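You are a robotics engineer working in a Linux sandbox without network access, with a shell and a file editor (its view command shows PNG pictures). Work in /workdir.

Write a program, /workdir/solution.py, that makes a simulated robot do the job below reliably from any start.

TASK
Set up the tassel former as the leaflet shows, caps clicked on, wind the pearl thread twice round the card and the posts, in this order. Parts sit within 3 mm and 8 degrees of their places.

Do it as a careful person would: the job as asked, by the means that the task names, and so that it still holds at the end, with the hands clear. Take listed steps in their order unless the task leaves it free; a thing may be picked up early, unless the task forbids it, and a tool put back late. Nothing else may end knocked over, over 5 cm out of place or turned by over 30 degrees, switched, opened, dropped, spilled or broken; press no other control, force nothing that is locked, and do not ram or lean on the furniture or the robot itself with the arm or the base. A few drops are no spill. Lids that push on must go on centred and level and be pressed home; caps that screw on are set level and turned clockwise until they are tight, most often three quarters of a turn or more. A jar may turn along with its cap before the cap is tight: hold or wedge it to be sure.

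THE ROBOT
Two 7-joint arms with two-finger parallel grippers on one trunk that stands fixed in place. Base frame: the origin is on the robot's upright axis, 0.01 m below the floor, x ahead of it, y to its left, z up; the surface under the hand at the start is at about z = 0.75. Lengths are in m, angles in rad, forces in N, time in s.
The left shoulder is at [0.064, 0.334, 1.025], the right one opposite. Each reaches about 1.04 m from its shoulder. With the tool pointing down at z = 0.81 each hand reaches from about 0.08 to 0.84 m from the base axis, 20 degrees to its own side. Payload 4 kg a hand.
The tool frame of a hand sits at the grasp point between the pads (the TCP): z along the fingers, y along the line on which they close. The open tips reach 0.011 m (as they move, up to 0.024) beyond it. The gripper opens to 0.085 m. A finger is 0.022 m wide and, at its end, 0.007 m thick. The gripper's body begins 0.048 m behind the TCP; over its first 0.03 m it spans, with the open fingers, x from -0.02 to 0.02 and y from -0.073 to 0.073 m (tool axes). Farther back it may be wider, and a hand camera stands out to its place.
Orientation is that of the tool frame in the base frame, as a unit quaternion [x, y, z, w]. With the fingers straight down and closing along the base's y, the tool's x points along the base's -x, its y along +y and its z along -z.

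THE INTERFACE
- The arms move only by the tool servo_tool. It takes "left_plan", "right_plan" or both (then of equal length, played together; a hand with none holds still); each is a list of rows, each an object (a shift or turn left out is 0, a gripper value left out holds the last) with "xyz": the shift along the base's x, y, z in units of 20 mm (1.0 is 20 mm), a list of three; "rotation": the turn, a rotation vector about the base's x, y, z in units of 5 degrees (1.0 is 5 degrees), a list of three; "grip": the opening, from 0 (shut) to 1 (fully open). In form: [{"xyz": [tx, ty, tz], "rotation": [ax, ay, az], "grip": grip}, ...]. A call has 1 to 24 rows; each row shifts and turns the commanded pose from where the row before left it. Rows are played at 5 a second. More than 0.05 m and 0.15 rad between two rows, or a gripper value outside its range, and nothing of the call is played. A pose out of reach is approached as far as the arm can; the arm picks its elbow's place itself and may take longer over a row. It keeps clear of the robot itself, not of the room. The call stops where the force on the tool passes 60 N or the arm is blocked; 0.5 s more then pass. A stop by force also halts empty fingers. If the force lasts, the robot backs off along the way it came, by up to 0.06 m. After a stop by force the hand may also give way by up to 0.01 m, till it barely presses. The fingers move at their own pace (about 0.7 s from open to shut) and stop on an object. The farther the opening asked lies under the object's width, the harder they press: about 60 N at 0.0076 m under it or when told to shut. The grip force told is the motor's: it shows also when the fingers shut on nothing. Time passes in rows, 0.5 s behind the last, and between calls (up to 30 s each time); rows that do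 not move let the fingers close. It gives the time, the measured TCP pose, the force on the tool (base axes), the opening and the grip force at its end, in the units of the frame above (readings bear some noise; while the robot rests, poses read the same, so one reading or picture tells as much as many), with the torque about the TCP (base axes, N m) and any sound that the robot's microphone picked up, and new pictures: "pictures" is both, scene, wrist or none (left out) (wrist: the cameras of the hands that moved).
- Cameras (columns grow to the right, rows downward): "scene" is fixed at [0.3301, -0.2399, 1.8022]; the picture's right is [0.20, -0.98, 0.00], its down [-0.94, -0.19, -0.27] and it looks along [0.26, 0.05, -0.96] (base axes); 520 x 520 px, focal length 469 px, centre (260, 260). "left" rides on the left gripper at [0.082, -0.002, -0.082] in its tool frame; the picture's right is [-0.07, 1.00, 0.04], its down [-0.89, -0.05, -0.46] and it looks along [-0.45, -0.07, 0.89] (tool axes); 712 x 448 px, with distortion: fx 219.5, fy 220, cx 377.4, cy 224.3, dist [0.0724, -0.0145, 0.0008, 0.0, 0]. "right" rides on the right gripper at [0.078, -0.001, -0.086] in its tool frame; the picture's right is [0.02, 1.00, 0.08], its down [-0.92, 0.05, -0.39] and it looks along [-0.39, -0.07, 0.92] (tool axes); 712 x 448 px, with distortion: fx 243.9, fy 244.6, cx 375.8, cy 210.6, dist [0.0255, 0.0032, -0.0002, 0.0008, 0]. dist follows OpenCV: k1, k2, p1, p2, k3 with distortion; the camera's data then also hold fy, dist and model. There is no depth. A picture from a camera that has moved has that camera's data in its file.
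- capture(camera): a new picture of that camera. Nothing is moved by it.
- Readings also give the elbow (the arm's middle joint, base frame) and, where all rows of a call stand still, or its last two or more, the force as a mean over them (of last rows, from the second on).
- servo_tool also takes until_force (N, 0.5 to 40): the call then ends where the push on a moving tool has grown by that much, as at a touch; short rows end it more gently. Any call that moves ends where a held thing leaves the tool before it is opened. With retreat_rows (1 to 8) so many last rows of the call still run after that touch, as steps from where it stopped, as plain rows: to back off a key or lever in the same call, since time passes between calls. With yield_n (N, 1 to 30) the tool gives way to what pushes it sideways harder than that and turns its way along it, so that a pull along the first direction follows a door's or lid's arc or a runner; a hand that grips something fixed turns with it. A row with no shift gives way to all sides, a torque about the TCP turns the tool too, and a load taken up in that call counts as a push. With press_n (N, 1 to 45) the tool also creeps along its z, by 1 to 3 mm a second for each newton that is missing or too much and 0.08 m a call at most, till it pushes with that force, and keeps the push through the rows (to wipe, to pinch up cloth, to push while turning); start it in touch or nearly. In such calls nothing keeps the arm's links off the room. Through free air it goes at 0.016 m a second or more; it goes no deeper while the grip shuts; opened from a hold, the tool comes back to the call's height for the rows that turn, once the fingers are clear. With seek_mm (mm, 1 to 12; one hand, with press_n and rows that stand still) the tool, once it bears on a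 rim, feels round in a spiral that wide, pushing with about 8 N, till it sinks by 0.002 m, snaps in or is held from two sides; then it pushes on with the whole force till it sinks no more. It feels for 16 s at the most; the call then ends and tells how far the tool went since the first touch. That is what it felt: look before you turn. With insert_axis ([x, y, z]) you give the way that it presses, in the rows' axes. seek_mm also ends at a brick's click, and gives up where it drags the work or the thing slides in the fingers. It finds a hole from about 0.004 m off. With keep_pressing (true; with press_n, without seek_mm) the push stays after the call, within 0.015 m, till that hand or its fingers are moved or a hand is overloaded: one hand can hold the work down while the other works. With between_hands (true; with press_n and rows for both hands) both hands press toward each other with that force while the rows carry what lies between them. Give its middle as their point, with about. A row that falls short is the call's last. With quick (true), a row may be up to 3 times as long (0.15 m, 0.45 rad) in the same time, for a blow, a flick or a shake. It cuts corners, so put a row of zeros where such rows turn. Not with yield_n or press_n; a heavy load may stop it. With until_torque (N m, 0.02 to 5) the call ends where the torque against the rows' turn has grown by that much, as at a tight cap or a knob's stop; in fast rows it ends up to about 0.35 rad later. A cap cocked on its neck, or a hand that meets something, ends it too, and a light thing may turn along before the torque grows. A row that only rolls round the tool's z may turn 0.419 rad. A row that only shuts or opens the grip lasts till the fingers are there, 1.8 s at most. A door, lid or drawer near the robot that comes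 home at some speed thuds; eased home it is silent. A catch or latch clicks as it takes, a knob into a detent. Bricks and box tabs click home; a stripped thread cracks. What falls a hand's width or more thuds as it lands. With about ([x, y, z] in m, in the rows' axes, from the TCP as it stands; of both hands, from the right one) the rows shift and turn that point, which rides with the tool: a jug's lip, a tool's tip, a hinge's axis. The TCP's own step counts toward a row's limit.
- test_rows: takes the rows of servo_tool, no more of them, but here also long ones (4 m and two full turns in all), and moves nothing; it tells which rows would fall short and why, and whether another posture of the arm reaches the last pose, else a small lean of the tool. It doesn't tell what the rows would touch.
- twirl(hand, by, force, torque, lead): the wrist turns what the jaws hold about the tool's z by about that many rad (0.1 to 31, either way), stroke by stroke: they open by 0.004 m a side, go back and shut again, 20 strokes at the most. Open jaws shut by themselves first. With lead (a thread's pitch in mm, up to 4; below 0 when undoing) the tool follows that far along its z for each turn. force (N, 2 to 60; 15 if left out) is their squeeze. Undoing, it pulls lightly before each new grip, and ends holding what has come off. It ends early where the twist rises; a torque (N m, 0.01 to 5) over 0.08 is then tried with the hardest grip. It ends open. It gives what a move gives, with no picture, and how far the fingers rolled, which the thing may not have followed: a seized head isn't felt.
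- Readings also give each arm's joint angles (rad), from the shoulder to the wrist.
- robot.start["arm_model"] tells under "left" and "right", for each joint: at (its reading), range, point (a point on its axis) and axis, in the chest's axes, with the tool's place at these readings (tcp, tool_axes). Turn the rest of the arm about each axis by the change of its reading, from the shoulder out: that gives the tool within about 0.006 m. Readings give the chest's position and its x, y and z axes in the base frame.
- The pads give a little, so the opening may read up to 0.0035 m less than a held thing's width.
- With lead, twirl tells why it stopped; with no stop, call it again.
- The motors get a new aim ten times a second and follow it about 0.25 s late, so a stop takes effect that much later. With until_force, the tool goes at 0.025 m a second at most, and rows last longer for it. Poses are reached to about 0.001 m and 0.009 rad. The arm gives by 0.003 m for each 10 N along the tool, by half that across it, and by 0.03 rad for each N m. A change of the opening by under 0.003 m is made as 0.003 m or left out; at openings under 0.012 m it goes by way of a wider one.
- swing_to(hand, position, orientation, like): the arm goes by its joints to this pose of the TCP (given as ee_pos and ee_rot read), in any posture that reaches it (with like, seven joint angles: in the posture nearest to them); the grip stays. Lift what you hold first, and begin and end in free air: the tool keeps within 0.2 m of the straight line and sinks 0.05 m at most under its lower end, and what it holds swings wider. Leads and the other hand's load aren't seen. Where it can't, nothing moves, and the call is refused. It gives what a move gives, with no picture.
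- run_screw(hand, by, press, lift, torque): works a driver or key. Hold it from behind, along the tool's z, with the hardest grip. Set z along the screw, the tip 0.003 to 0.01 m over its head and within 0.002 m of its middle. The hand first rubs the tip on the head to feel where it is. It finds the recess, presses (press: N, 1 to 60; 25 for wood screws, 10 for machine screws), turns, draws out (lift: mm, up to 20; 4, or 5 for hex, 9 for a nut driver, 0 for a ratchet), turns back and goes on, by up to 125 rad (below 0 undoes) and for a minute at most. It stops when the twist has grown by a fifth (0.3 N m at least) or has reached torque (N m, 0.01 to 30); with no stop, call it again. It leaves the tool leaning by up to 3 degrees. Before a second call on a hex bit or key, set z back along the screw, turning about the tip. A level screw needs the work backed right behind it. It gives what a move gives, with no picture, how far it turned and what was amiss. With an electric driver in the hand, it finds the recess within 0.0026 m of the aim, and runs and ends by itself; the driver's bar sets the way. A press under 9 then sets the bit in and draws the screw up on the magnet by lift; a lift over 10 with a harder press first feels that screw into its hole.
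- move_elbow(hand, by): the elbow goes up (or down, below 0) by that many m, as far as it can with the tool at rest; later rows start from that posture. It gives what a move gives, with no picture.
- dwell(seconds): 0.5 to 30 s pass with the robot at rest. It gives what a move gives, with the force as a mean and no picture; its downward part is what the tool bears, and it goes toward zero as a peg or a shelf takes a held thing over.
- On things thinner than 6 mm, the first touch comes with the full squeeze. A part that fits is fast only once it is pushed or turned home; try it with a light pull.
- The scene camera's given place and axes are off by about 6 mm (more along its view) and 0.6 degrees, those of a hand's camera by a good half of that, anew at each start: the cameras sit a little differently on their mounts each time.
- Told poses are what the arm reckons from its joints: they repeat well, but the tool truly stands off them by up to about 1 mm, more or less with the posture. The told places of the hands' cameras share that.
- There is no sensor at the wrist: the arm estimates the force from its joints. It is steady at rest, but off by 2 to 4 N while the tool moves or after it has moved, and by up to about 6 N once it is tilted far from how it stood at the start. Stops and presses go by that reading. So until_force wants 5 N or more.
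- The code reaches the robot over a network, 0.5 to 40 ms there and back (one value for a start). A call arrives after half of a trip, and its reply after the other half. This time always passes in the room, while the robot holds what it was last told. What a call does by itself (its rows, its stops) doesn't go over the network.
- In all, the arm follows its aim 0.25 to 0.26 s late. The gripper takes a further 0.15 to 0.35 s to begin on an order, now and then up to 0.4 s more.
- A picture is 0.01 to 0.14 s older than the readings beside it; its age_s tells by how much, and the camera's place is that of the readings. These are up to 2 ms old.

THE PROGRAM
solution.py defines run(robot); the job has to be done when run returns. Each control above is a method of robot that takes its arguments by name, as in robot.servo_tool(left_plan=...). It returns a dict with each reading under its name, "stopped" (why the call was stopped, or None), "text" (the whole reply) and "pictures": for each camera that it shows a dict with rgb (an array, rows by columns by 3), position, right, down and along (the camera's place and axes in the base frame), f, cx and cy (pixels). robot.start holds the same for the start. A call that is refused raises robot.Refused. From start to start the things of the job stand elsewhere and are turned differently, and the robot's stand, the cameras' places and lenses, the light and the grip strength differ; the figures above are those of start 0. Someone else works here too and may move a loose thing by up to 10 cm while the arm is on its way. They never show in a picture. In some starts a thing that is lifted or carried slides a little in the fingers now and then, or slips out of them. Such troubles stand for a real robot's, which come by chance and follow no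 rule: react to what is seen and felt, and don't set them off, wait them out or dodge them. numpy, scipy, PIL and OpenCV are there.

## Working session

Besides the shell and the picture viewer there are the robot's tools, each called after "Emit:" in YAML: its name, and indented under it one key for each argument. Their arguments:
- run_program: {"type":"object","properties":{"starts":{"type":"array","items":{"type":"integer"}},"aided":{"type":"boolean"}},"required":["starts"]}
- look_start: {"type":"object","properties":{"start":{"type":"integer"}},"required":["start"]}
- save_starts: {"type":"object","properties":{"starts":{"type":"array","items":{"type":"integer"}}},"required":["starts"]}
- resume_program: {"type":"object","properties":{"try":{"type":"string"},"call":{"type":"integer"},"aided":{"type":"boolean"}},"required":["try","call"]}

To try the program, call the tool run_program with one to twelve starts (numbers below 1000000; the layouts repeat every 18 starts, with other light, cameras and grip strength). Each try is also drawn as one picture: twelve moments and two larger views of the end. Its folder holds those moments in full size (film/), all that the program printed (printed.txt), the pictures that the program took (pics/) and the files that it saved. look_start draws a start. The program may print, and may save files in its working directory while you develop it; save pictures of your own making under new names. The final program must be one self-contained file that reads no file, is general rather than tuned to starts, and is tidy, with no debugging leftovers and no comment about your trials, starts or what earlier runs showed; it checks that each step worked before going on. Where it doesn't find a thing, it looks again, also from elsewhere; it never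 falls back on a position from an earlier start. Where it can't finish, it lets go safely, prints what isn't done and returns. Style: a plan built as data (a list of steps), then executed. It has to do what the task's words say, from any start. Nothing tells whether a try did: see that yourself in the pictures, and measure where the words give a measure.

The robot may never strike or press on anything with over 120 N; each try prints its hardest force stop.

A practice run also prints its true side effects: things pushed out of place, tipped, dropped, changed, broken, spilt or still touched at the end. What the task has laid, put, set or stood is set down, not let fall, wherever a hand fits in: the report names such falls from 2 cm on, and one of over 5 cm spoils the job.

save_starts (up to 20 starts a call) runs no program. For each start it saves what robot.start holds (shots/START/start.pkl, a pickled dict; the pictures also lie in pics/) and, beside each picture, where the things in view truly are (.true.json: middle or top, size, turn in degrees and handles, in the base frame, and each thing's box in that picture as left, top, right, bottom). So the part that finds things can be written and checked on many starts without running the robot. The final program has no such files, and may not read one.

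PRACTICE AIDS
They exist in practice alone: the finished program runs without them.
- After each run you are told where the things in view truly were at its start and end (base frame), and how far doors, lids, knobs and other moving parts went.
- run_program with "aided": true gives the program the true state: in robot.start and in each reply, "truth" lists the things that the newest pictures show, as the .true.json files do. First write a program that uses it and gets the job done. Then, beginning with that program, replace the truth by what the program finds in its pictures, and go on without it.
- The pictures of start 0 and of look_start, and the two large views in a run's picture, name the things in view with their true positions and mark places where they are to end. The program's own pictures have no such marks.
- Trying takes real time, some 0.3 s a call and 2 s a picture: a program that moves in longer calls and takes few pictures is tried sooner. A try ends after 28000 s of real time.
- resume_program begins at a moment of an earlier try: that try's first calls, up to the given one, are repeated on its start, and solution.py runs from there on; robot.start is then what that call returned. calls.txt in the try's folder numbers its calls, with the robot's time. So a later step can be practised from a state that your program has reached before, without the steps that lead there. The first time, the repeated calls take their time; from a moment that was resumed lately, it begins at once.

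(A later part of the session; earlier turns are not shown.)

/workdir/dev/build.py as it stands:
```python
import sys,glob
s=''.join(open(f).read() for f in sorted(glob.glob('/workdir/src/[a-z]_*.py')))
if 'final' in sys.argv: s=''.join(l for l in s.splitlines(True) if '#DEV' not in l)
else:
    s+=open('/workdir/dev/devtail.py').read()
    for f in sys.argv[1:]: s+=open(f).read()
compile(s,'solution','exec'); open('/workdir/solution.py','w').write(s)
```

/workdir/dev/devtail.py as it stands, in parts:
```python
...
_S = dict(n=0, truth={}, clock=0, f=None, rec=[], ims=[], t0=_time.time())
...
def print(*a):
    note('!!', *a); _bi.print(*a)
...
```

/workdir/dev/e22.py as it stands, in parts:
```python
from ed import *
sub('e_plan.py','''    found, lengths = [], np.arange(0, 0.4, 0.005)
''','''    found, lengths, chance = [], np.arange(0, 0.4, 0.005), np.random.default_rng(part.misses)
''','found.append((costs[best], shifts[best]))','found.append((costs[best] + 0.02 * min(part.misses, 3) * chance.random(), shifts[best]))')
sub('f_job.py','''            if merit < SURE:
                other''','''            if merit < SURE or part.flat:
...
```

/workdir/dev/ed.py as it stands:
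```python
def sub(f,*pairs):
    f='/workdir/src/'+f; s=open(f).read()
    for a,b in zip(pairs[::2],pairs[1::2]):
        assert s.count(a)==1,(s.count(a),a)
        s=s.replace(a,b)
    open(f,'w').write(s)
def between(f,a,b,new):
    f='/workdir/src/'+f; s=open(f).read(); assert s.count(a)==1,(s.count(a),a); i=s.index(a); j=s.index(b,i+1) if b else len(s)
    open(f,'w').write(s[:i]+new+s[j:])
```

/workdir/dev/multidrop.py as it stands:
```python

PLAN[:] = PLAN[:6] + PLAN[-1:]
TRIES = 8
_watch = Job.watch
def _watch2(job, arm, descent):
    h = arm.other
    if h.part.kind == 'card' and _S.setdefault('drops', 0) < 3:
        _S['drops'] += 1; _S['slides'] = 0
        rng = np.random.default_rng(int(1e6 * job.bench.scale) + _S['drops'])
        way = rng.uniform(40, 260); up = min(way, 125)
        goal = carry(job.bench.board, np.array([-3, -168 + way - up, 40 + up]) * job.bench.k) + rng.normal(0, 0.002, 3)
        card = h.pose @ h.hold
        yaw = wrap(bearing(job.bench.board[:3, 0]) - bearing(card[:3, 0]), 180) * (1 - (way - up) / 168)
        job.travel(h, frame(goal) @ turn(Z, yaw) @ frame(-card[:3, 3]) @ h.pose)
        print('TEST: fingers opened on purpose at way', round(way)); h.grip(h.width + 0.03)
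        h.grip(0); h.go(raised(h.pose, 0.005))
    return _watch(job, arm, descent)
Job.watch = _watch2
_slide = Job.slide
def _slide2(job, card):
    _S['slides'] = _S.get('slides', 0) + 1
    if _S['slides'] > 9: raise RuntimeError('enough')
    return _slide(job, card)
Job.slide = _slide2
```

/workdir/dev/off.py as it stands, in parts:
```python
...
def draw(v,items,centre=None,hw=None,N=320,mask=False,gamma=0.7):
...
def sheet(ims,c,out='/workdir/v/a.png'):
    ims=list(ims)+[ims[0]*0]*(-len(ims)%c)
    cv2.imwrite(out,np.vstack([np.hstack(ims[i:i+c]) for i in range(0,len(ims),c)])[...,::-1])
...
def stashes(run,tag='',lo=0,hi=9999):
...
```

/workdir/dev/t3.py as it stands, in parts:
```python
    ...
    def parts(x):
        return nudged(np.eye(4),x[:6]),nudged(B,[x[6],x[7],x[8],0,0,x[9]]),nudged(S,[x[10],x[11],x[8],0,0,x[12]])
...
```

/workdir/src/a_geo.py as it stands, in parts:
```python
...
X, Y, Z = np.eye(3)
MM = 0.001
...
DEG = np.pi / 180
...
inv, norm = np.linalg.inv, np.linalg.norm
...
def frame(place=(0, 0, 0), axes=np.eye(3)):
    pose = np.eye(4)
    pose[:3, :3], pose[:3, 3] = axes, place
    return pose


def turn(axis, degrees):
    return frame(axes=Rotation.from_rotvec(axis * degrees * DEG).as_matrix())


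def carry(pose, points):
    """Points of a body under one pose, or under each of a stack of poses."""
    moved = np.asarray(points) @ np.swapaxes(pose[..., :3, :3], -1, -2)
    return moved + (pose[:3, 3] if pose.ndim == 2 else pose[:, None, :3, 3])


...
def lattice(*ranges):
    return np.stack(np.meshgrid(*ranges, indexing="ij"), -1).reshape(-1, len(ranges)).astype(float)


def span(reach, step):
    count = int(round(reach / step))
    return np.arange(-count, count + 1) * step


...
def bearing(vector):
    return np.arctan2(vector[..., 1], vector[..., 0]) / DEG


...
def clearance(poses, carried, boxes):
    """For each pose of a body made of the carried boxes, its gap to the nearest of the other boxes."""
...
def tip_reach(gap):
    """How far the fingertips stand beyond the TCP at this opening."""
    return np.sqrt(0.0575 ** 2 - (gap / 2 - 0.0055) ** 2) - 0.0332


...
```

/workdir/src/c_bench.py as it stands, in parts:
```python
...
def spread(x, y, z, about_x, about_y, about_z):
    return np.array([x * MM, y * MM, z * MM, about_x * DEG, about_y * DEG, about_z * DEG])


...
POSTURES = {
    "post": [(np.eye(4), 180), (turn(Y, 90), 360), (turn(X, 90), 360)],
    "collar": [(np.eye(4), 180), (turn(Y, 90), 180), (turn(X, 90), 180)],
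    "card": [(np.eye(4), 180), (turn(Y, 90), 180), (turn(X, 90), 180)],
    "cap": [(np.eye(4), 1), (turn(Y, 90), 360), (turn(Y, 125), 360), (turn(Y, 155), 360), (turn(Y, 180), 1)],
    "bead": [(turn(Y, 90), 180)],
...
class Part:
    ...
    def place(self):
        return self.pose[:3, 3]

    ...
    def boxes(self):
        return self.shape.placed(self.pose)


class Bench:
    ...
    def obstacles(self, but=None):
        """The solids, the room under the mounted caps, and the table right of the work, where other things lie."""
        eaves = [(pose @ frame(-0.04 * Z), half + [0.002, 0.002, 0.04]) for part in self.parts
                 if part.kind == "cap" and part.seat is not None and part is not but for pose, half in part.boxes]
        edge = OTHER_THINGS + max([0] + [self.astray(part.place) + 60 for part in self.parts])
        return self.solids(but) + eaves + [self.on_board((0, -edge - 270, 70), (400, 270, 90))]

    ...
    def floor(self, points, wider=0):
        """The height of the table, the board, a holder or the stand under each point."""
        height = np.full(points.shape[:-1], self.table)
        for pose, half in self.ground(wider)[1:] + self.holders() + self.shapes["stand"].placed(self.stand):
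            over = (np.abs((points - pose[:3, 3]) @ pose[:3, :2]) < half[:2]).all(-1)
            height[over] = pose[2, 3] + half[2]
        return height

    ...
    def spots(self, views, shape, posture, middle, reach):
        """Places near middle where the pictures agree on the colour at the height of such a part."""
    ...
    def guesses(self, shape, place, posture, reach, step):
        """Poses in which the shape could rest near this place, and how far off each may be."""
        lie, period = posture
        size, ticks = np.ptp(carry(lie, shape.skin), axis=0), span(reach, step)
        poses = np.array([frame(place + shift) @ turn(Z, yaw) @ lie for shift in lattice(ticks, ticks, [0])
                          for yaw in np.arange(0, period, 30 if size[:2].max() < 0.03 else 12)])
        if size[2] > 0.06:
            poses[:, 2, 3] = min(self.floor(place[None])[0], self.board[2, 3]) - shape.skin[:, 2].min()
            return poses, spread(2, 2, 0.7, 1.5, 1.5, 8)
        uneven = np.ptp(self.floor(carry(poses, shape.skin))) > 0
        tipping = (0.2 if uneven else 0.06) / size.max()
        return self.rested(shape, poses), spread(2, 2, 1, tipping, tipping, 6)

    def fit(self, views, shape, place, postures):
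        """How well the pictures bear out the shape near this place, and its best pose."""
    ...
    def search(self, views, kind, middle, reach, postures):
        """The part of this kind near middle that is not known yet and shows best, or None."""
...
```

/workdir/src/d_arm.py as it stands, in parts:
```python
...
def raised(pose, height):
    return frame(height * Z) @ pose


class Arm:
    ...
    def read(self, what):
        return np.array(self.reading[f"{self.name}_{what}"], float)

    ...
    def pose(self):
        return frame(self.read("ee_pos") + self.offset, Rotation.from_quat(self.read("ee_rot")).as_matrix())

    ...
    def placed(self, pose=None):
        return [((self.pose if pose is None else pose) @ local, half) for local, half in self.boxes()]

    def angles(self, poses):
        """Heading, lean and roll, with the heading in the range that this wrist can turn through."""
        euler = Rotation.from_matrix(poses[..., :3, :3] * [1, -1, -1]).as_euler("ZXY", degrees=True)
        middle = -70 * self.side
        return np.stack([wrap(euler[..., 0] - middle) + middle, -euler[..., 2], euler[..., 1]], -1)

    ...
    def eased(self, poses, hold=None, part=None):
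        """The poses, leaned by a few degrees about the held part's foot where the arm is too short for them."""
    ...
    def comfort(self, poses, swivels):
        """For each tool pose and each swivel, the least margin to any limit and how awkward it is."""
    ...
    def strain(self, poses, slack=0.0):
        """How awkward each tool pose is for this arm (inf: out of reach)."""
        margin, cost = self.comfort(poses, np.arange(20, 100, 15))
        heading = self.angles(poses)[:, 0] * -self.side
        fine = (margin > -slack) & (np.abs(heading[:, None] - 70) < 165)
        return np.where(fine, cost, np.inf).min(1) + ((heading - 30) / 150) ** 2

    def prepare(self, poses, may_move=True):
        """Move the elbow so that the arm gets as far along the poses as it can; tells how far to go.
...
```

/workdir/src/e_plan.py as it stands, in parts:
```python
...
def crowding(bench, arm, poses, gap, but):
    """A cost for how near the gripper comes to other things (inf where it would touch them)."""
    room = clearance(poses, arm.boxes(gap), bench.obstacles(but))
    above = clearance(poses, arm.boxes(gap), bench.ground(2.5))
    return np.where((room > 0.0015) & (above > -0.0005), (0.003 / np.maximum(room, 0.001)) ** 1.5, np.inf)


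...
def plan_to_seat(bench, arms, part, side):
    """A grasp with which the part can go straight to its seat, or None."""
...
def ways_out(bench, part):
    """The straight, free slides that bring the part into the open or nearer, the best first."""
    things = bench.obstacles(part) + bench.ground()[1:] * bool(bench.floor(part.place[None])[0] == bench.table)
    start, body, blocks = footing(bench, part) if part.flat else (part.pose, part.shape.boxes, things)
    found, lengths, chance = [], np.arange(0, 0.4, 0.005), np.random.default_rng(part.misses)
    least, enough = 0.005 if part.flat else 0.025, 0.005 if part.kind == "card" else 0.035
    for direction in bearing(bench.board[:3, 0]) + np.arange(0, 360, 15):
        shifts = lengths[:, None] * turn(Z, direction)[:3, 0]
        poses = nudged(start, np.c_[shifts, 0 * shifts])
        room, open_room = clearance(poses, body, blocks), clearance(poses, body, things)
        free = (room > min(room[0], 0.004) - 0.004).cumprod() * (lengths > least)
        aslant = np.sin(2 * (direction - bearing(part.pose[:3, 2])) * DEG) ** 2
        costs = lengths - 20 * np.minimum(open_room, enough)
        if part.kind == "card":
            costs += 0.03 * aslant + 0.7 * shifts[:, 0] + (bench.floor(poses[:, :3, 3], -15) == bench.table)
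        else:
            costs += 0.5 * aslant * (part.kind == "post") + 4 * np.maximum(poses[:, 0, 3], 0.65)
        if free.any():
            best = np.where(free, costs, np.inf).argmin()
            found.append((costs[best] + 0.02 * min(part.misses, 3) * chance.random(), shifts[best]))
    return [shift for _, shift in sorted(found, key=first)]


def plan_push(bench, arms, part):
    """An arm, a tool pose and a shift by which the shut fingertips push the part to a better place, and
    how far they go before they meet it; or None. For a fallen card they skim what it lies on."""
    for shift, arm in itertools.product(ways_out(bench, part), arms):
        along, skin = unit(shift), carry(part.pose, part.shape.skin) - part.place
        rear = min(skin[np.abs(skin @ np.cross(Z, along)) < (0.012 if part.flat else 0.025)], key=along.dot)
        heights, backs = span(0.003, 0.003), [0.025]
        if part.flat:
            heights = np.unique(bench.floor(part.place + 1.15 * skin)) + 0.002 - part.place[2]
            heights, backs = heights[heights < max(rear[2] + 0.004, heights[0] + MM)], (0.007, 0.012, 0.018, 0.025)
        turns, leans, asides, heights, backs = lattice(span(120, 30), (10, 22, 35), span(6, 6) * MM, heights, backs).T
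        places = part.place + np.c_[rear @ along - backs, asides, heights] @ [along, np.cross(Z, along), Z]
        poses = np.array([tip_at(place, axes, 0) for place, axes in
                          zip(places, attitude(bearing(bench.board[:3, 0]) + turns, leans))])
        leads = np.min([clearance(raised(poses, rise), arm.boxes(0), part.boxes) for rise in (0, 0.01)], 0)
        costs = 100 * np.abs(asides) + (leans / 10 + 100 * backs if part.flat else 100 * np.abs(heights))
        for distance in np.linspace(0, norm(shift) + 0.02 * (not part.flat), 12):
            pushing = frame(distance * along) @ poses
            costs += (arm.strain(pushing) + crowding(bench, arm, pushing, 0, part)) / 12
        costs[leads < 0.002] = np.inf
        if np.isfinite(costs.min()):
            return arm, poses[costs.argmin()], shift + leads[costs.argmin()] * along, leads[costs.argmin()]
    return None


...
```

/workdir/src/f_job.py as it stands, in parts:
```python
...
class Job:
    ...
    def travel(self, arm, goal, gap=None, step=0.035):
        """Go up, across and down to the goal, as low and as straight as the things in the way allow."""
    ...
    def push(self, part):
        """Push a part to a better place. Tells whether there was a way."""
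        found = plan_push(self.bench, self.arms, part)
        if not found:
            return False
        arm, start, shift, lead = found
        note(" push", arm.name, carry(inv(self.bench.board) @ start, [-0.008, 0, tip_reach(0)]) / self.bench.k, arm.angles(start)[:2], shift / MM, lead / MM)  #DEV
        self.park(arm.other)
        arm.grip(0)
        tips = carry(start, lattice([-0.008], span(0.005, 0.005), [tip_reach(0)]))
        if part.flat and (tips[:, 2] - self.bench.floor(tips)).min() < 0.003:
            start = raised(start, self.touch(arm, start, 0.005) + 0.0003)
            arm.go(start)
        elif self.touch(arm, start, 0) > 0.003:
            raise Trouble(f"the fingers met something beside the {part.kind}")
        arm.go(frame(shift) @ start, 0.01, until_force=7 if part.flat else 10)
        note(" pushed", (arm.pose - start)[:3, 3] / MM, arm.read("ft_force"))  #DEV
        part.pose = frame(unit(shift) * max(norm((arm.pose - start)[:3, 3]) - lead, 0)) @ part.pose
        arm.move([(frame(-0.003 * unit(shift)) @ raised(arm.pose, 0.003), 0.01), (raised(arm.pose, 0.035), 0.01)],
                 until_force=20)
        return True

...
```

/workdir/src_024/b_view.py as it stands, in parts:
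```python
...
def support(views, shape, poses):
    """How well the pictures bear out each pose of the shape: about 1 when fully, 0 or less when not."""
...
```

```bash
cd /workdir/dev; cat > cs2.py <<'EOF'
import sys,re
for st in sys.argv[2:]:
    L=open('/workdir/runs/%s_start%s/log.txt'%(sys.argv[1],st)).read().split('== card')[-1].splitlines()[1:]; print('=====',st)
    ins=''
    for i,l in enumerate(L):
        if 'inspect' in l or 'hunt' in l: ins=re.sub(r'(?<=\d)\.\d(?= )','',l.replace(' card','')); ins=re.sub(r'(\[\S+ \S+) [^\]]*\]',r'\1]',ins); continue
        if 'search' in l: ins+=' S'+re.sub(r'(?<=\d)\.\d(?= )','',re.sub(r'.*\[([^ \]]*)[^\]]*\]',r'\1',l)); continue
        if ' slide ' in l:
            w=l.split(); v=re.findall(r'\[(-?[\d.]+) (-?[\d.]+)',l); v=[(round(float(a)),round(float(b))) for a,b in v]
            l='%s %s%s %s->%s %d->%d'%(w[2][0],'press' if w[4]=='True' else 'cage',w[3][1:],v[0],v[2],v[3][0],v[5][0])
        elif ' push ' in l: l=re.sub(r'(?<=\d)\.\d+','',l.split(None,1)[1])
        elif ' plan ' in l: l=l.split(None,1)[1][:24]
        elif '!!' in l: l=l.replace('card in the grooves: ','')
        elif ' led ' in l and 'None' not in l: l=l[:70]
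        else: continue
        print(ins.replace('inspect ',''),'|',l); ins=''
EOF
python3 cs2.py 031 22 24 27
```

```text
===== 22
#141 [0.70] <0 0 -1 y0 t2/2> | plan True right 3.5 [94.
 | #149 !! TEST: fingers opened on purpose at way 89
 | #152 !! the card slipped out of the fingers
#170 [0.81 0.21] <-0 0 -0 y-0 t77/104> S0.81 <-0 0 -0 y-0 t77/104> | push right [3 -201 20] [94 10] [-11 5 0] 3
#184 [0.68 0.24] <0 0 -8 y0 t91/104> S0.80 <-0 0 -0 y-0 t77/104> | push right [2 -202 20] [94 10] [-11 5 0] 3
#199 [0.67 0.24] <0 0 -9 y-0 t91/103> S0.78 <-0 0 -0 y0 t77/103> | push right [2 -202 20] [94 10] [-12 5 0] 3
#213 [0.68 0.26] <1 0 -8 y0 t90/103> S0.79 <0 0 -0 y0 t77/103> | push right [2 -202 20] [94 10] [-11 5 0] 3
#228 [0.67 0.26] <0 -0 -9 y0 t91/103> S0.83 <-0 0 -0 y0 t77/103> | push right [1 -202 20] [94 10] [-11 5 0] 3
#242 [0.68 0.27] <0 0 -9 y0 t91/103> S0.82 <-0 0 -0 y0 t77/103> | push right [1 -202 20] [94 10] [-12 5 0] 3
#257 [0.64 0.19] <0 0 -9 y1 t91/103> S0.83 <-0 0 -0 y0 t77/103> | push right [1 -202 20] [94 10] [-12 5 0] 3
#271 [0.66 0.24] <1 0 -8 y0 t89/103> S0.84 <-0 0 -0 y0 t77/103> | push right [0 -202 20] [94 10] [-12 5 0] 3
#286 [0.70 0.20] <1 0 -8 y0 t89/103> S0.84 <-0 0 -0 y0 t77/103> | push right [0 -202 20] [94 10] [-11 5 0] 3
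#300 [0.67 0.22] <0 -0 -8 y0 t88/103> S0.83 <-0 0 -0 y0 t77/103> | push right [0 -202 20] [94 10] [-11 5 0] 3
 | #308 !! the card does not come to lie as needed
#320 [0.70 0.24] <0 0 -8 y-0 t90/103> S0.83 <-0 0 -0 y0 t77/103> | push right [0 -202 20] [94 10] [-11 5 0] 3
#334 [0.67 0.24] <0 -0 -9 y-0 t91/103> S0.84 <-0 0 -0 y0 t77/103> | push right [0 -203 20] [94 10] [-12 5 0] 3
#349 [0.67 0.21] <0 0 -8 y1 t90/103> S0.83 <-0 0 -0 y0 t77/103> | push right [0 -202 20] [94 10] [-11 5 0] 3
#363 [0.63 0.25] <0 -0 -8 y0 t89/103> S0.84 <-0 0 -0 y0 t77/103> | push right [0 -202 20] [94 10] [-11 5 0] 3
#378 [0.67 0.20] <0 1 -5 y1 t85/103> S0.83 <-0 0 -0 y0 t77/103> | push right [0 -202 20] [94 10] [-12 5 0] 3
#392 [0.67 0.18] <0 -0 -8 y-0 t89/103> S0.84 <-0 0 -0 y0 t77/103> | push right [0 -202 20] [94 10] [-11 5 0] 3
#407 [0.62 0.25] <0 -0 -7 y-0 t88/103> S0.84 <-0 0 -0 y0 t77/103> | push right [0 -202 20] [94 10] [-11 5 0] 3
#421 [0.62 0.19] <0 0 -9 y0 t91/103> S0.85 <-0 0 -1 y0 t77/103> | push right [0 -202 20] [94 10] [-12 5 0] 3
#436 [0.69 0.25] <0 -0 -6 y-1 t87/103> S0.84 <-0 0 -0 y0 t78/103> | push right [0 -202 20] [94 10] [-12 5 0] 3
#450 [0.56 0.21] <0 -0 -9 y0 t91/103> S0.84 <-0 0 -0 y0 t77/103> | push right [0 -202 20] [94 10] [-11 5 0] 3
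 | #458 !! the card does not come to lie as needed
#470 [0.68 0.27] <0 -0 -8 y-0 t90/103> S0.84 <-0 0 -0 y0 t78/103> | push right [0 -202 20] [94 10] [-12 5 0] 3
#484 [0.66 0.23] <0 0 -9 y1 t90/103> S0.84 <-0 0 -0 y0 t78/103> | push right [0 -202 20] [94 10] [-12 5 0] 3
#499 [0.59 0.25] <0 0 -8 y0 t90/103> S0.85 <-0 0 -0 y0 t77/103> | push right [0 -202 20] [94 10] [-11 5 0] 3
#513 [0.59 0.23] <0 -0 -7 y-0 t88/103> S0.85 <-0 0 -0 y0 t77/103> | push right [0 -202 20] [94 10] [-12 5 0] 3
#528 [0.58 0.17] <0 -0 -7 y-0 t88/103> S0.85 <-0 0 -0 y0 t77/103> | push right [-5 -199 20] [34 10] [-11 5 0] 3
#542 [0.59 0.24] <0 -0 -8 y0 t90/103> S0.86 <-0 0 -0 y0 t78/103> | push right [-0 -201 20] [94 10] [-11 5 0] 3
#556 [0.59 0.24] <0 -0 -8 y0 t89/103> S0.86 <-0 0 -0 y0 t77/103> | push right [-5 -199 20] [34 10] [-11 5 0] 3
#571 [0.86 0.10] <-0 0 -0 y0 t90/90> S0.86 <-0 0 -0 y0 t90/90> | r press.04 (-51, -166)->(-96, -163) 94->94
#593 [0.84 0.00] <-0 0 -0 y0 t90/90> S0.84 <-0 0 -0 y0 t90/90> | r cage.08 (-91, -157)->(-99, -153) 94->94
#609 [0.82 0.06] <-0 0 -0 y-0 t90/90> S0.82 <-0 0 -0 y-0 t90/90> | plan True left 3.3 True 
 | #618 !! there is no free way for the left hand
#635 [-0.14 0.78] <-0 0 -0 y0 t90/90> S0.78 <-0 0 -0 y0 t90/90> | r cage.08 (-79, -155)->(-99, -153) 96->96
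#651 [0.82 0.02] <-0 1 -0 y0 t90/90> S0.82 <-0 1 -0 y0 t90/90> | plan True left 3.3 True 
 | #660 !! there is no free way for the left hand
#677 [-0.15 0.79] <-0 0 -0 y0 t90/90> S0.79 <-0 0 -0 y0 t90/90> | r cage.08 (-81, -154)->(-96, -152) 97->92
#692 [0.82 0.08] <-0 0 -0 y0 t90/90> S0.82 <-0 0 -0 y0 t90/90> | plan True left 3.3 True 
 | #731 !! The former is set up and the thread is wound twice round it.
===== 24
#149 [0.70] <-1 -0 -0 y-1 t2/2> | plan True right 0.89 [88
 | #157 !! TEST: fingers opened on purpose at way 136
 | #160 !! the card slipped out of the fingers
#179 [0.82 0.19] <-1 -0 -0 y-0 t89/88> S0.82 <-1 -0 -0 y-0 t89/88> | push right [41 -191 2] [-91 10] [1 63 0] 3
#194 [0.01 0.08] <-7 5 9 y53 t72/90> S0.19 None | #194 !! the card is not where it was
#211 [0.03 0.70] <-0 -1 -0 y-2 t90/90> | push right [114 -163 23] [28 10] [-107 32 0] 12
#223 [-0.10 0.77] <-1 -1 -0 y-35 t90/90> | push right [18 -136 24] [28 10] [-41 12 0] 13
#236 [0.01 0.79] <-1 -1 -0 y14 t90/90> | push right [-9 -128 24] [28 22] [-36 10 0] 8
#256 [0.79 -0.04] <-0 -0 -0 y-1 t99/81> S0.37 <-0 -0 -0 y-1 t99/81> | plan True left 5.3 True 
 | #265 !! the card slipped out of the fingers
#285 [0.78 0.09] <-1 -1 -0 y-1 t91/90> S0.78 <-1 -1 -0 y-1 t91/90> | plan True right 3.0 True
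 | #293 !! TEST: fingers opened on purpose at way 253
 | #296 !! the card slipped out of the fingers
#314 [0.21 0.10] <86 38 -48 y89 t92/168> S0.23 None | #314 !! the card is not where it was
#349 [0.28 -0.06] <-9 400 -62 y0 t91/168> S0.23 None | #349 !! the card is not where it was
#369 [0.27 0.00] <51 422 -60 y-33 t90/168> S0.16 None | #369 !! the card is not where it was
#389 [0.25 0.01] <51 422 -60 y-32 t90/168> S0.25 None | #389 !! the card is not where it was
 | #397 !! Not done: card in the grooves
===== 27
#156 [0.57] <0 0 -0 y-0 t2/2> | plan True right 0.94 [91
 | #164 !! TEST: fingers opened on purpose at way 88
 | #167 !! the card slipped out of the fingers
#188 [0.62 0.10] <-0 0 -0 y-0 t80/100> S0.62 <-0 0 -0 y-0 t80/100> | push right [-13 -204 20] [1 10] [-14 13 0] 4
#203 [0.43 0.07] <-0 -0 -11 y-1 t96/100> S0.63 <-0 0 -0 y-0 t80/100> | push right [-2 -204 20] [31 10] [-21 11 0] 4
#218 [0.03 -0.04] <-25 -2 -13 y-5 t88/100> S0.62 <-0 0 -0 y-1 t80/100> | push right [-13 -205 20] [1 10] [-14 13 0] 4
#235 [0.47 0.03] <0 -0 -8 y-1 t93/100> S0.63 <-0 0 -0 y-1 t80/100> | push right [-13 -204 20] [1 10] [-14 13 0] 4
#251 [0.46 0.05] <0 -0 -8 y-1 t93/100> S0.63 <-0 0 -0 y-1 t80/100> | push right [-28 -204 20] [91 10] [-9 15 0] 3
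#266 [0.64 0.07] <-0 0 -0 y-0 t80/100> S0.64 <-0 0 -0 y-0 t80/100> | push right [-2 -203 20] [31 10] [-21 11 0] 4
#281 [0.36 -0.04] <-0 2 -12 y1 t97/100> S0.63 <0 0 -0 y0 t80/100> | push right [-3 -204 20] [31 10] [-21 11 0] 4
#296 [0.03 -0.01] <-24 -1 -12 y-5 t86/100> S0.14 None | #296 !! the card is not where it was
#316 [0.63 0.07] <0 0 -0 y0 t80/100> S0.63 <0 0 -0 y0 t80/100> | push right [-13 -204 20] [1 10] [-14 13 0] 4
#331 [0.44 0.11] <0 0 -7 y-1 t91/100> S0.63 <0 0 -0 y0 t80/100> | push right [-3 -204 20] [31 10] [-21 11 0] 4
#346 [0.05 -0.04] <-24 -1 -12 y-5 t87/100> S0.19 <0 0 -0 y0 t80/100> | push right [-14 -204 20] [1 10] [-14 13 0] 4
#363 [0.44 0.06] <0 -0 -7 y-1 t93/100> S0.63 <-0 0 -0 y0 t80/100> | push right [-14 -204 20] [1 10] [-14 13 0] 4
#380 [0.43 0.05] <0 -0 -9 y-0 t94/100> S0.63 <0 0 -0 y0 t80/100> | push right [-28 -204 20] [91 10] [-9 15 0] 2
#395 [0.64 0.08] <0 0 -0 y0 t80/100> S0.64 <0 0 -0 y0 t80/100> | push right [-3 -204 20] [31 10] [-21 11 0] 4
#410 [0.40 -0.03] <0 -0 -10 y-1 t94/100> S0.62 <0 0 -0 y0 t80/100> | push right [-3 -204 20] [31 10] [-21 11 0] 4
#425 [0.42 -0.04] <-0 0 -8 y-0 t91/100> S0.62 <-0 0 0 y0 t80/100> | push right [-8 -201 20] [1 10] [-19 10 0] 2
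#442 [0.09 -0.03] <-22 -4 -9 y-5 t86/102> S0.63 <-0 0 -0 y-0 t78/102> | push right [-17 -203 20] [1 10] [-14 13 0] 4
#459 [0.37 0.08] <1 0 -9 y1 t92/102> S0.42 <1 0 -6 y1 t89/102> | push right [-20 -208 2] [-58 10] [-18 17 0] 10
 | #469 !! the card does not come to lie as needed
#501 [0.42 -0.05] <30 525 -10 y-8 t90/90> S0.15 <30 525 -10 y-8 t90/90> | #501 !! the fingers cannot get at the card
#516 [0.41 -0.05] <30 525 -10 y-8 t90/90> S0.41 <30 525 -10 y-8 t90/90> | #516 !! the fingers cannot get at the card
#557 [0.23 0.02] <113 536 -8 y-55 t90/90> S0.00 None | #557 !! the card is not where it was
#578 [0.23 0.03] <109 541 -7 y-53 t90/90> S0.03 None | #578 !! the card is not where it was
#599 [0.20 0.01] <109 541 -10 y-51 t91/90> S0.07 None | #599 !! the card is not where it was
 | #608 !! Not done: card in the grooves
```

```bash
cd /workdir/dev; cat > e23.py <<'EOF'
from ed import *
sub('e_plan.py','0.02 * min(part.misses, 3) * chance.random()','0.03 * part.misses * chance.random()',
'costs += 0.03 * aslant + 0.7','costs += 0.3 * aslant + 0.7',
'for direction in bearing(bench.board[:3, 0]) + np.arange(0, 360, 15):','for direction in bearing(part.pose[:3, 2] if part.flat else bench.board[:3, 0]) + np.arange(0, 360, 15):')
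EOF
python3 e23.py; python3 t76.py 031_22:170 031_22:199 031_27:188 031_27:218 029_25:204 029_28:317 029_28:464 030_24:228 026_23:202 026_24:178 027_24:84 031_24:179
cat > t81.py <<'EOF'
from off import *
for s,job,V,o in stashes('031_22','noway',0,999):
    a=job.left; g=s['more']['goal']; print(a.pose[:3,3],a.angles(a.pose),g[:3,3],a.angles(g))
    for h in (0.09,0.15,0.21,0.25):
        way=a.eased(np.array(a.between(raised(a.pose,job.bench.table+h-a.pose[2,3]),raised(g,max(0,job.bench.table+h-g[2,3])),0.02)))
        print(h,a.comfort(way,np.arange(20,100,15))[0].max(1))
    print(clearance(np.array([a.pose,g]),a.boxes()+a.part.shape.placed(a.hold),job.bench.obstacles(a.part)))
    break
EOF
python3 t81.py; sed -n '/def search/,/def gap_is/p' ../src/c_bench.py
```

```text
[ 0.71 -0.07  0.99] [-72.33  28.85   0.16] [ 0.71 -0.26  0.96] [-86.34  28.85   0.16]
0.09 [ 0.54  0.47  0.39  0.29  0.18  0.02  0.02  0.02 -0.09 -0.25 -0.25 -0.25]
0.15 [ 0.46  0.37  0.25  0.11  0.02  0.02 -0.02 -0.25 -0.25 -0.25]
0.21 [ 0.35  0.25  0.13  0.02  0.02  0.02 -0.15 -0.25 -0.25 -0.25]
0.25 [ 0.16  0.12  0.02  0.02  0.02 -0.06 -0.25 -0.25 -0.25 -0.25]
[0.  0.1]
    def search(self, views, kind, middle, reach, postures):
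        """The part of this kind near middle that is not known yet and shows best, or None."""
        self.prepare(views, kind)
        shape, rough = self.shapes[kind], []

        def is_new(place):
            return ((self.astray(place) < 0 or self.astray(middle) > 0)
                    and all(norm(place - part.place) > 0.012 for part in self.parts if part.kind == kind))

        for posture in postures:
            for spot in list(filter(is_new, self.spots(views, shape, posture[0], middle, reach)))[:14]:
                poses = self.guesses(shape, spot, posture, 0.012 if kind in ("collar", "card") else 0.004, 0.004)[0]
                merit = support(views, shape, poses)
                rough.append((merit.max(), poses[merit.argmax(), :3, 3], posture))
        rough = sorted((guess for guess in rough if is_new(guess[1])), key=first, reverse=True)
        results = [self.fit(views, shape, place, [posture]) for merit, place, posture in rough[:3]
                   if merit > rough[0][0] - 0.2]
        merit, pose = max((result for result in results if is_new(result[1][:3, 3])), key=first, default=(0, None))
        self.last = [round(r[0], 2) for r in results] + [round(r[0], 2) for r in rough]  #DEV
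        return Part(kind, shape, pose, merit) if self.is_found(merit, pose) else None

    def gap_is_open(self, views):
```

View /workdir/v/a.png

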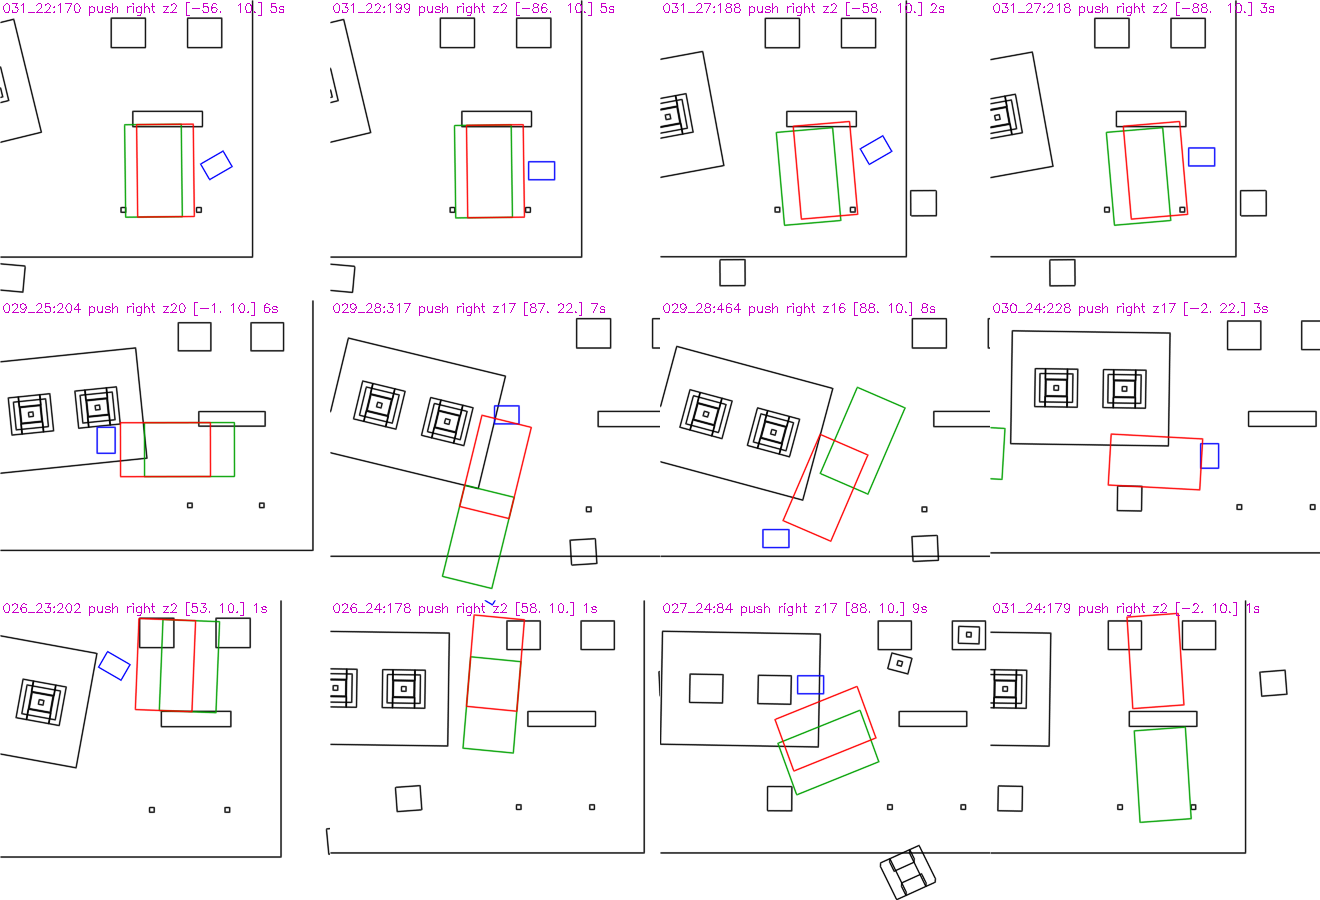

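```bash
cd /workdir/dev; sed -n '/^#170  push/,+2p' ../runs/031_start22/log.txt | cut -c1-100; cat > e24.py <<'EOF'
from ed import *
sub('e_plan.py','''            costs += 0.3 * aslant + 0.7 * shifts[:, 0] + (bench.floor(poses[:, :3, 3], -15) == bench.table)
''','''            costs += 0.08 * aslant + 0.7 * shifts[:, 0] + 0.4 * (open_room < 0)
            costs += bench.floor(poses[:, :3, 3], -15) == bench.table
''','''        leads = np.min([clearance(raised(poses, rise), arm.boxes(0), part.boxes) for rise in (0, 0.01)], 0)
        costs = 100 * np.abs(asides) + (leans / 10 + 100 * backs if part.flat else 100 * np.abs(heights))
        for distance in np.linspace(0, norm(shift) + 0.02 * (not part.flat), 12):
            pushing = frame(distance * along) @ poses
            costs += (arm.strain(pushing) + crowding(bench, arm, pushing, 0, part)) / 12
        costs[leads < 0.002] = np.inf
''','''        rooms = np.array([clearance(frame(move) @ poses, arm.boxes(0), part.boxes)
                          for move in [0.01 * Z, *(np.arange(0, 0.045, 0.003)[:, None] * along - MM * Z)]])
        leads = 0.003 * (rooms[2:] > 0).cumprod(0).sum(0)
        costs = 100 * np.abs(asides) + (leans / 10 + 100 * backs if part.flat else 100 * np.abs(heights))
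        costs[(rooms[:2].min(0) < 0.002) | (rooms.min(0) > 0)] = np.inf
        for distance in np.linspace(0, norm(shift) + 0.02 * (not part.flat), 12):
            fine = np.isfinite(costs)
            if fine.any():
                pushing = frame(distance * along) @ poses[fine]
                costs[fine] += (arm.strain(pushing) + crowding(bench, arm, pushing, 0, part)) / 12
''','least, enough = 0.005 if part.flat','least, enough = 0.01 if part.flat')
sub('f_job.py','''        tips = carry(start, lattice([-0.008], span(0.005, 0.005), [tip_reach(0)]))
        if part.flat and (tips[:, 2] - self.bench.floor(tips)).min() < 0.003:''','''        tips = carry(start, lattice(span(0.008, 0.008), span(0.005, 0.005), [tip_reach(0)]))
        if part.flat and tips[:, 2].min() < self.bench.floor(tips).max() + 0.003:''')
EOF
python3 e24.py; python3 t76.py 031_22:170 031_22:199 031_27:188 031_27:218 029_25:204 029_28:317 029_28:464 030_24:228 026_23:202 026_24:178 027_24:84 031_24:179;  sed -n '/^#609  plan/,/^#635/p' ../runs/031_start22/log.txt | cut -c1-130
```

```text
#170  push right [3.0 -201.9 20.0] [94.4 10.0] [-11.9 5.7 0.00] 3.2
#173  touch [0.64 0.12 0.55] [-0.90 1.60 1.20]
#174  pushed [-12.0 5.7 0.35] [1.40 1.80 -0.40]
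#609  plan True left 3.3 True 29 16.0 0
#613  touch [-0.16 0.38 -0.43] [-0.90 -2.5 -0.50]
#615  gap 2.1 1.97
#618 !! card in the grooves: there is no free way for the left hand
#629  register <-0.4 0.9 -1.0 y0 t0/0> [0.65 0.55]
#629  SEATED card <78.5 182.6 81.9 y12 t1/90> [-1.13 -2.3 -2.6] [0.01]
#629  gap [0.73 0.63]
#635 inspect card [-0.14 0.78 0.20] <-0.8 0.7 -0.6 y0 t90/90>
```

View /workdir/v/a.png

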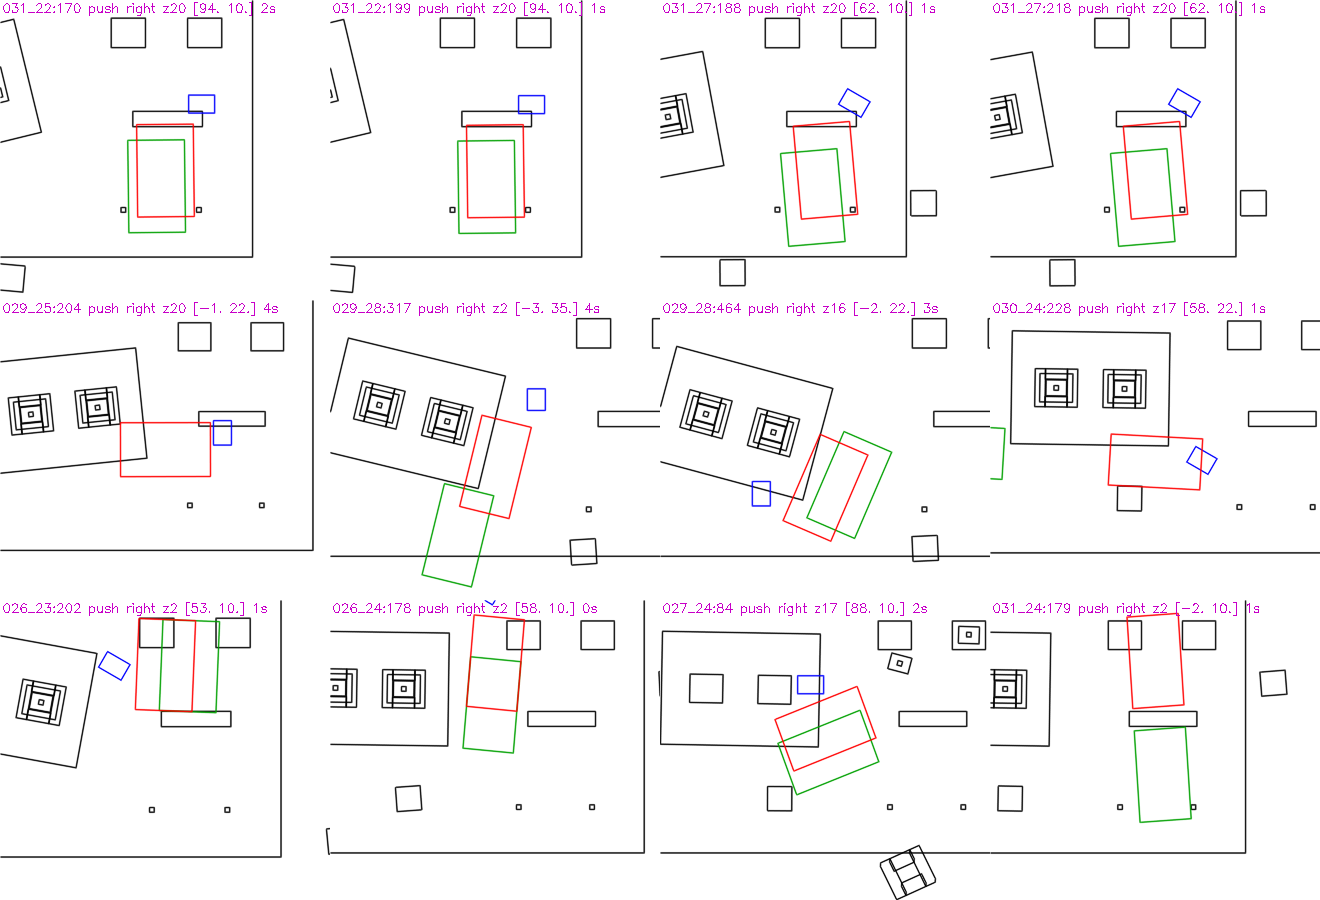

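```bash
cd /workdir/dev; cat > t82.py <<'EOF'
from off import *
ims=[]
for s,job,V,o in stashes('031_24','hunt card',297,345):
    b=job.bench; t=s['truth']['laminate former card'][1][0]; sh=b.shapes['card']; b.prepare(V,'card')
    c=np.array(t['centre']); C=[frame(c)@turn(Z,t['yaw']-90)@turn(Y,a) for a in (12,-12)]
    m=support(V,sh,np.array(C)); P=C[m.argmax()]
    sp=b.spots(V,sh,np.eye(4),s['more']['middle'],s['more']['reach'])
    print(s['n'],m,np.round(norm((sp-c)[:,:2],axis=1)*1000)[:14],b.fit(V,sh,c,POSTURES['card'][:1])[0],(c[2]-b.board[2,3])*1000)
    if not ims: ims=[draw(v,[(sh,P)],c,0.09) for v in V[:3]]
sheet(ims,3)
EOF
python3 t82.py
```

```text
308 [ 0.6  -0.11] [ 14.  60.  72.  86. 137. 144.] 0.10448797536300931 52.79307549904111
324 [ 0.49 -0.2 ] [164.  16.  95.  62.  72. 136.  81. 135.] 0.11926154223601033 52.70422097441829
341 [ 0.78 -0.06] [ 18. 166. 430. 385. 435. 414. 441. 104.  64.  98. 367.  85.] 0.23774361649097814 52.70422097441829
```

View /workdir/v/a.png

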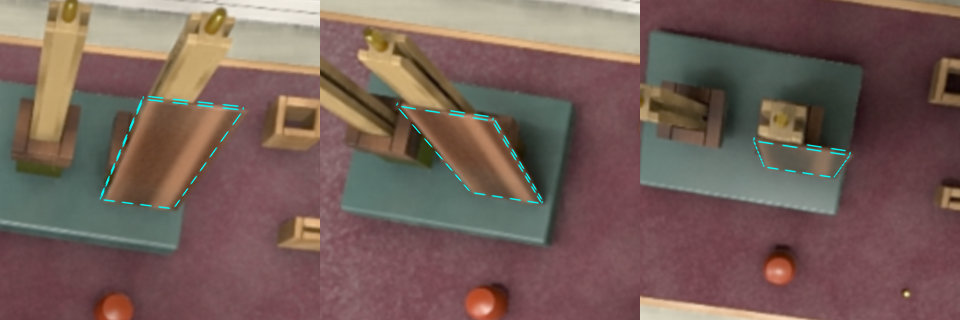

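```bash
cd /workdir/dev; cat > e25.py <<'EOF'
from ed import *
sub('c_bench.py','(turn(Y, 90), 180), (turn(X, 90), 180)],','(turn(Y, 90), 180), (turn(X, 90), 180), (turn(Y, 14), 360)],',
'''            poses[:, 2, 3] = min(self.floor(place[None])[0], self.board[2, 3]) - shape.skin[:, 2].min()
            return poses, spread(2, 2, 0.7, 1.5, 1.5, 8)
''','''            leaning = lie[2, 2] < 1
            feet = self.floor(carry(poses, shape.skin[:, 2].min() * Z[None])[:, 0] if leaning else place[None])
            poses[:, 2, 3] = np.minimum(feet, self.board[2, 3] + 15 * self.k * leaning) - shape.skin[:, 2].min()
            return poses, spread(2, 2, 0.7, 1.5, 1.5, 8) * (1 + leaning)
''')
EOF
grep -c "turn(Y, 14)" ../src/c_bench.py || python3 e25.py; sed -n 8,18p ../src/c_bench.py; cat > t83.py <<'EOF'
from off import *
for s,job,V,o in stashes('031_24','hunt card',297,345):
    b=job.bench; t=s['truth']['laminate former card'][1][0]; t0=time.time()
    p=b.search(V,'card',s['more']['middle'],s['more']['reach'],POSTURES['card'])
    print(s['n'],b.last[:3],p and ((p.place-t['centre'])*1000,np.arccos(p.pose[2,2])/DEG),round(time.time()-t0))
    if p:
        b.parts.append(p); g=plan_to_seat(b,job.arms,p,0); print('  ',g and (g.arm.name,g.cost,g.end_lean))
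for st in (20,22,24,27,28):
    for s,job,V,o in stashes('031_%d'%st,'inspect card',0,999):
        b=job.bench; b.parts.remove(o); b.prepare(V,'card'); t0=time.time(); t=s['truth']['laminate former card'][1][0]
        m,P=b.fit(V,o.shape,o.place,[POSTURES['card'][0],POSTURES['card'][3]]); print(st,b.last,(P[:3,3]-t['centre'])*1000,round(time.time()-t0,1)); break
EOF
python3 t83.py | sed 's/np.float64//g'
```

```text
0

# The ways in which each kind of part can lie, each with the turn after which it looks the same.
POSTURES = {
    "post": [(np.eye(4), 180), (turn(Y, 90), 360), (turn(X, 90), 360)],
    "collar": [(np.eye(4), 180), (turn(Y, 90), 180), (turn(X, 90), 180)],
    "card": [(np.eye(4), 180), (turn(Y, 90), 180), (turn(X, 90), 180)],
    "cap": [(np.eye(4), 1), (turn(Y, 90), 360), (turn(Y, 125), 360), (turn(Y, 155), 360), (turn(Y, 180), 1)],
    "bead": [(turn(Y, 90), 180)],
}
FOUND, SURE = 0.3, 0.55
# How far right of the board's middle the things that are not of this job begin, in mm.
308 [(0.31), (0.26), (0.15)] (array([ 85.2 ,  32.  , -47.07]), (89.64994393546334)) 5
   None
324 [(0.21), (0.2), (0.14)] None 9
341 [(0.42), (0.27), (0.25)] (array([ -7.2 , 399.98, -61.68]), (89.8563179051819)) 10
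   NoneTraceback (most recent call last):
  File "/workdir/dev/e25.py", line 2, in <module>
    sub('c_bench.py','(turn(Y, 90), 180), (turn(X, 90), 180)],','(turn(Y, 90), 180), (turn(X, 90), 180), (turn(Y, 14), 360)],',
    ~~~^^^^^^^^^^^^^^^^^^^^^^^^^^^^^^^^^^^^^^^^^^^^^^^^^^^^^^^^^^^^^^^^^^^^^^^^^^^^^^^^^^^^^^^^^^^^^^^^^^^^^^^^^^^^^^^^^^^^^^^^
    '''            poses[:, 2, 3] = min(self.floor(place[None])[0], self.board[2, 3]) - shape.skin[:, 2].min()
    ^^^^^^^^^^^^^^^^^^^^^^^^^^^^^^^^^^^^^^^^^^^^^^^^^^^^^^^^^^^^^^^^^^^^^^^^^^^^^^^^^^^^^^^^^^^^^^^^^^^^^^^^^^
    ...<4 lines>...
                return poses, spread(2, 2, 0.7, 1.5, 1.5, 8) * (1 + leaning)
                ^^^^^^^^^^^^^^^^^^^^^^^^^^^^^^^^^^^^^^^^^^^^^^^^^^^^^^^^^^^^
    ''')
    ^^^^
  File "/workdir/dev/ed.py", line 4, in sub
    assert s.count(a)==1,(s.count(a),a)
           ^^^^^^^^^^^^^
AssertionError: (2, '(turn(Y, 90), 180), (turn(X, 90), 180)],')
Traceback (most recent call last):
  File "/workdir/dev/t83.py", line 11, in <module>
    m,P=b.fit(V,o.shape,o.place,[POSTURES['card'][0],POSTURES['card'][3]]); print(st,b.last,(P[:3,3]-t['centre'])*1000,round(time.time()-t0,1)); break
                                                     ~~~~~~~~~~~~~~~~^^^
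IndexError: list index out of range
```

```bash
cd /workdir/dev; python3 - <<'EOF'
s=open('e25.py').read()
s=s.replace("""'(turn(Y, 90), 180), (turn(X, 90), 180)],','(turn(Y, 90), 180), (turn(X, 90), 180), (turn(Y, 14), 360)],'""","""'(turn(X, 90), 180)],\\n    "cap"','(turn(X, 90), 180), (turn(Y, 14), 360)],\\n    "cap"'""")
exec(s)
EOF
python3 t83.py | sed 's/np.float64//g'
```

```text
308 [(0.6), (0.55), (0.13)] (array([-0.79, -2.12,  0.04]), (12.287013301322563)) 6
   None
324 [(0.52), (0.21), (0.22)] (array([-0.85, -1.4 , -0.14]), (12.367590077519655)) 8
   None
341 [(0.72), (0.77), (0.35)] (array([-0.36, -1.92,  0.11]), (12.746161747354883)) 12
   None
20 [(0.65), (0.6)] [ 0.85  0.05 -0.72] 0.5
22 [(0.7), (0.68)] [ 0.3   0.39 -1.3 ] 0.5
24 [(0.7), (0.62)] [-1.02 -0.72 -0.43] 0.5
27 [(0.57), (0.35)] [ 0.31  0.15 -0.48] 0.7
28 [(0.53), (0.49)] [ 2.02  0.02 -0.35] 0.8
```

```bash
cd /workdir/dev; cat > t84.py <<'EOF'
from off import *
for r in ['031_%d'%i for i in (20,22,24,27,28)]+['030_25','029_25','026_23','030_28','030_22']:
    for s,job,V,o in stashes(r,'inspect card',0,999):
        b=job.bench; b.parts.remove(o); b.prepare(V,'card'); t=s['truth']['laminate former card'][1][0]
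        print(r,*[(round(float(m),2),(P[:3,3]-t['centre'])*1000,round(float(np.arccos(P[2,2])/DEG))) for m,P in (b.fit(V,o.shape,o.place,[POSTURES['card'][i]]) for i in (0,3))],t['tilt']); break
for s,job,V,o in stashes('031_24','hunt card',297,310):
    b=job.bench; p=b.search(V,'card',s['more']['middle'],s['more']['reach'],POSTURES['card']); b.parts.append(p)
    f=plan_push(b,job.arms,p); print(f and (f[0].name,carry(inv(b.board),f[1][:3,3])/b.k,f[2]*1000,f[3]),carry(inv(b.board),p.place)/b.k)
EOF
python3 t84.py; python3 - <<'EOF'
s=open('multidrop.py').read()
s=s.replace("        job.travel(h, frame(goal) @ turn(Z, yaw) @ frame(-card[:3, 3]) @ h.pose)\n","        with contextlib.suppress(Trouble): job.travel(h, frame(goal) @ turn(Z, yaw) @ frame(-card[:3, 3]) @ h.pose)\n").replace("< 3:","< 2:")
s=s.replace("way = rng.uniform(40, 260);","way = rng.uniform(40, 100) if _S['drops'] == 1 else rng.uniform(130, 260);")
s+='''
_dislodge = Job.dislodge
def _dislodge2(job, part):
    _S['dis'] = _S.get('dis', 0) + 1
    if _S['dis'] > 20: raise RuntimeError('enough')
    return _dislodge(job, part)
Job.dislodge = _dislodge2
'''
open('multidrop.py','w').write(s)
EOF
python3 build.py multidrop.py
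```

```text
031_20 (0.65, array([ 0.85,  0.05, -0.72]), 2) (0.6, array([-1.34,  0.09, -2.24]), 7) 3
031_22 (0.7, array([ 0.3 ,  0.39, -1.3 ]), 2) (0.68, array([-0.15,  0.27, -2.3 ]), 3) 2
031_24 (0.7, array([-1.02, -0.72, -0.43]), 2) (0.62, array([-3.33, -0.4 , -1.8 ]), 7) 2
031_27 (0.57, array([ 0.31,  0.15, -0.48]), 2) (0.35, array([-5.89,  0.3 , -1.33]), 12) 2
031_28 (0.53, array([ 2.02,  0.02, -0.35]), 0) (0.49, array([-2.23,  0.83, -0.1 ]), 7) 3
030_25 (0.63, array([ 0.53, -0.34,  0.06]), 1) (0.63, array([ 0.91, -0.18,  0.11]), 2) 0
029_25 (0.63, array([ 0.15, -0.31, -0.02]), 1) (0.62, array([ 2.02, -0.07,  0.  ]), 4) 0
026_23 (0.63, array([-0.53, -0.02, -1.54]), 2) (0.56, array([-3.04,  0.35, -3.12]), 7) 3
030_28 (0.53, array([ 0.34, -0.22, -0.32]), 3) (0.52, array([-2.31,  0.49, -0.24]), 7) 3
030_22 (0.71, array([-0.31,  0.53, -1.22]), 2) (0.63, array([-2.79,  0.5 , -2.77]), 7) 3
None [  6.92 -41.22  55.33]
```

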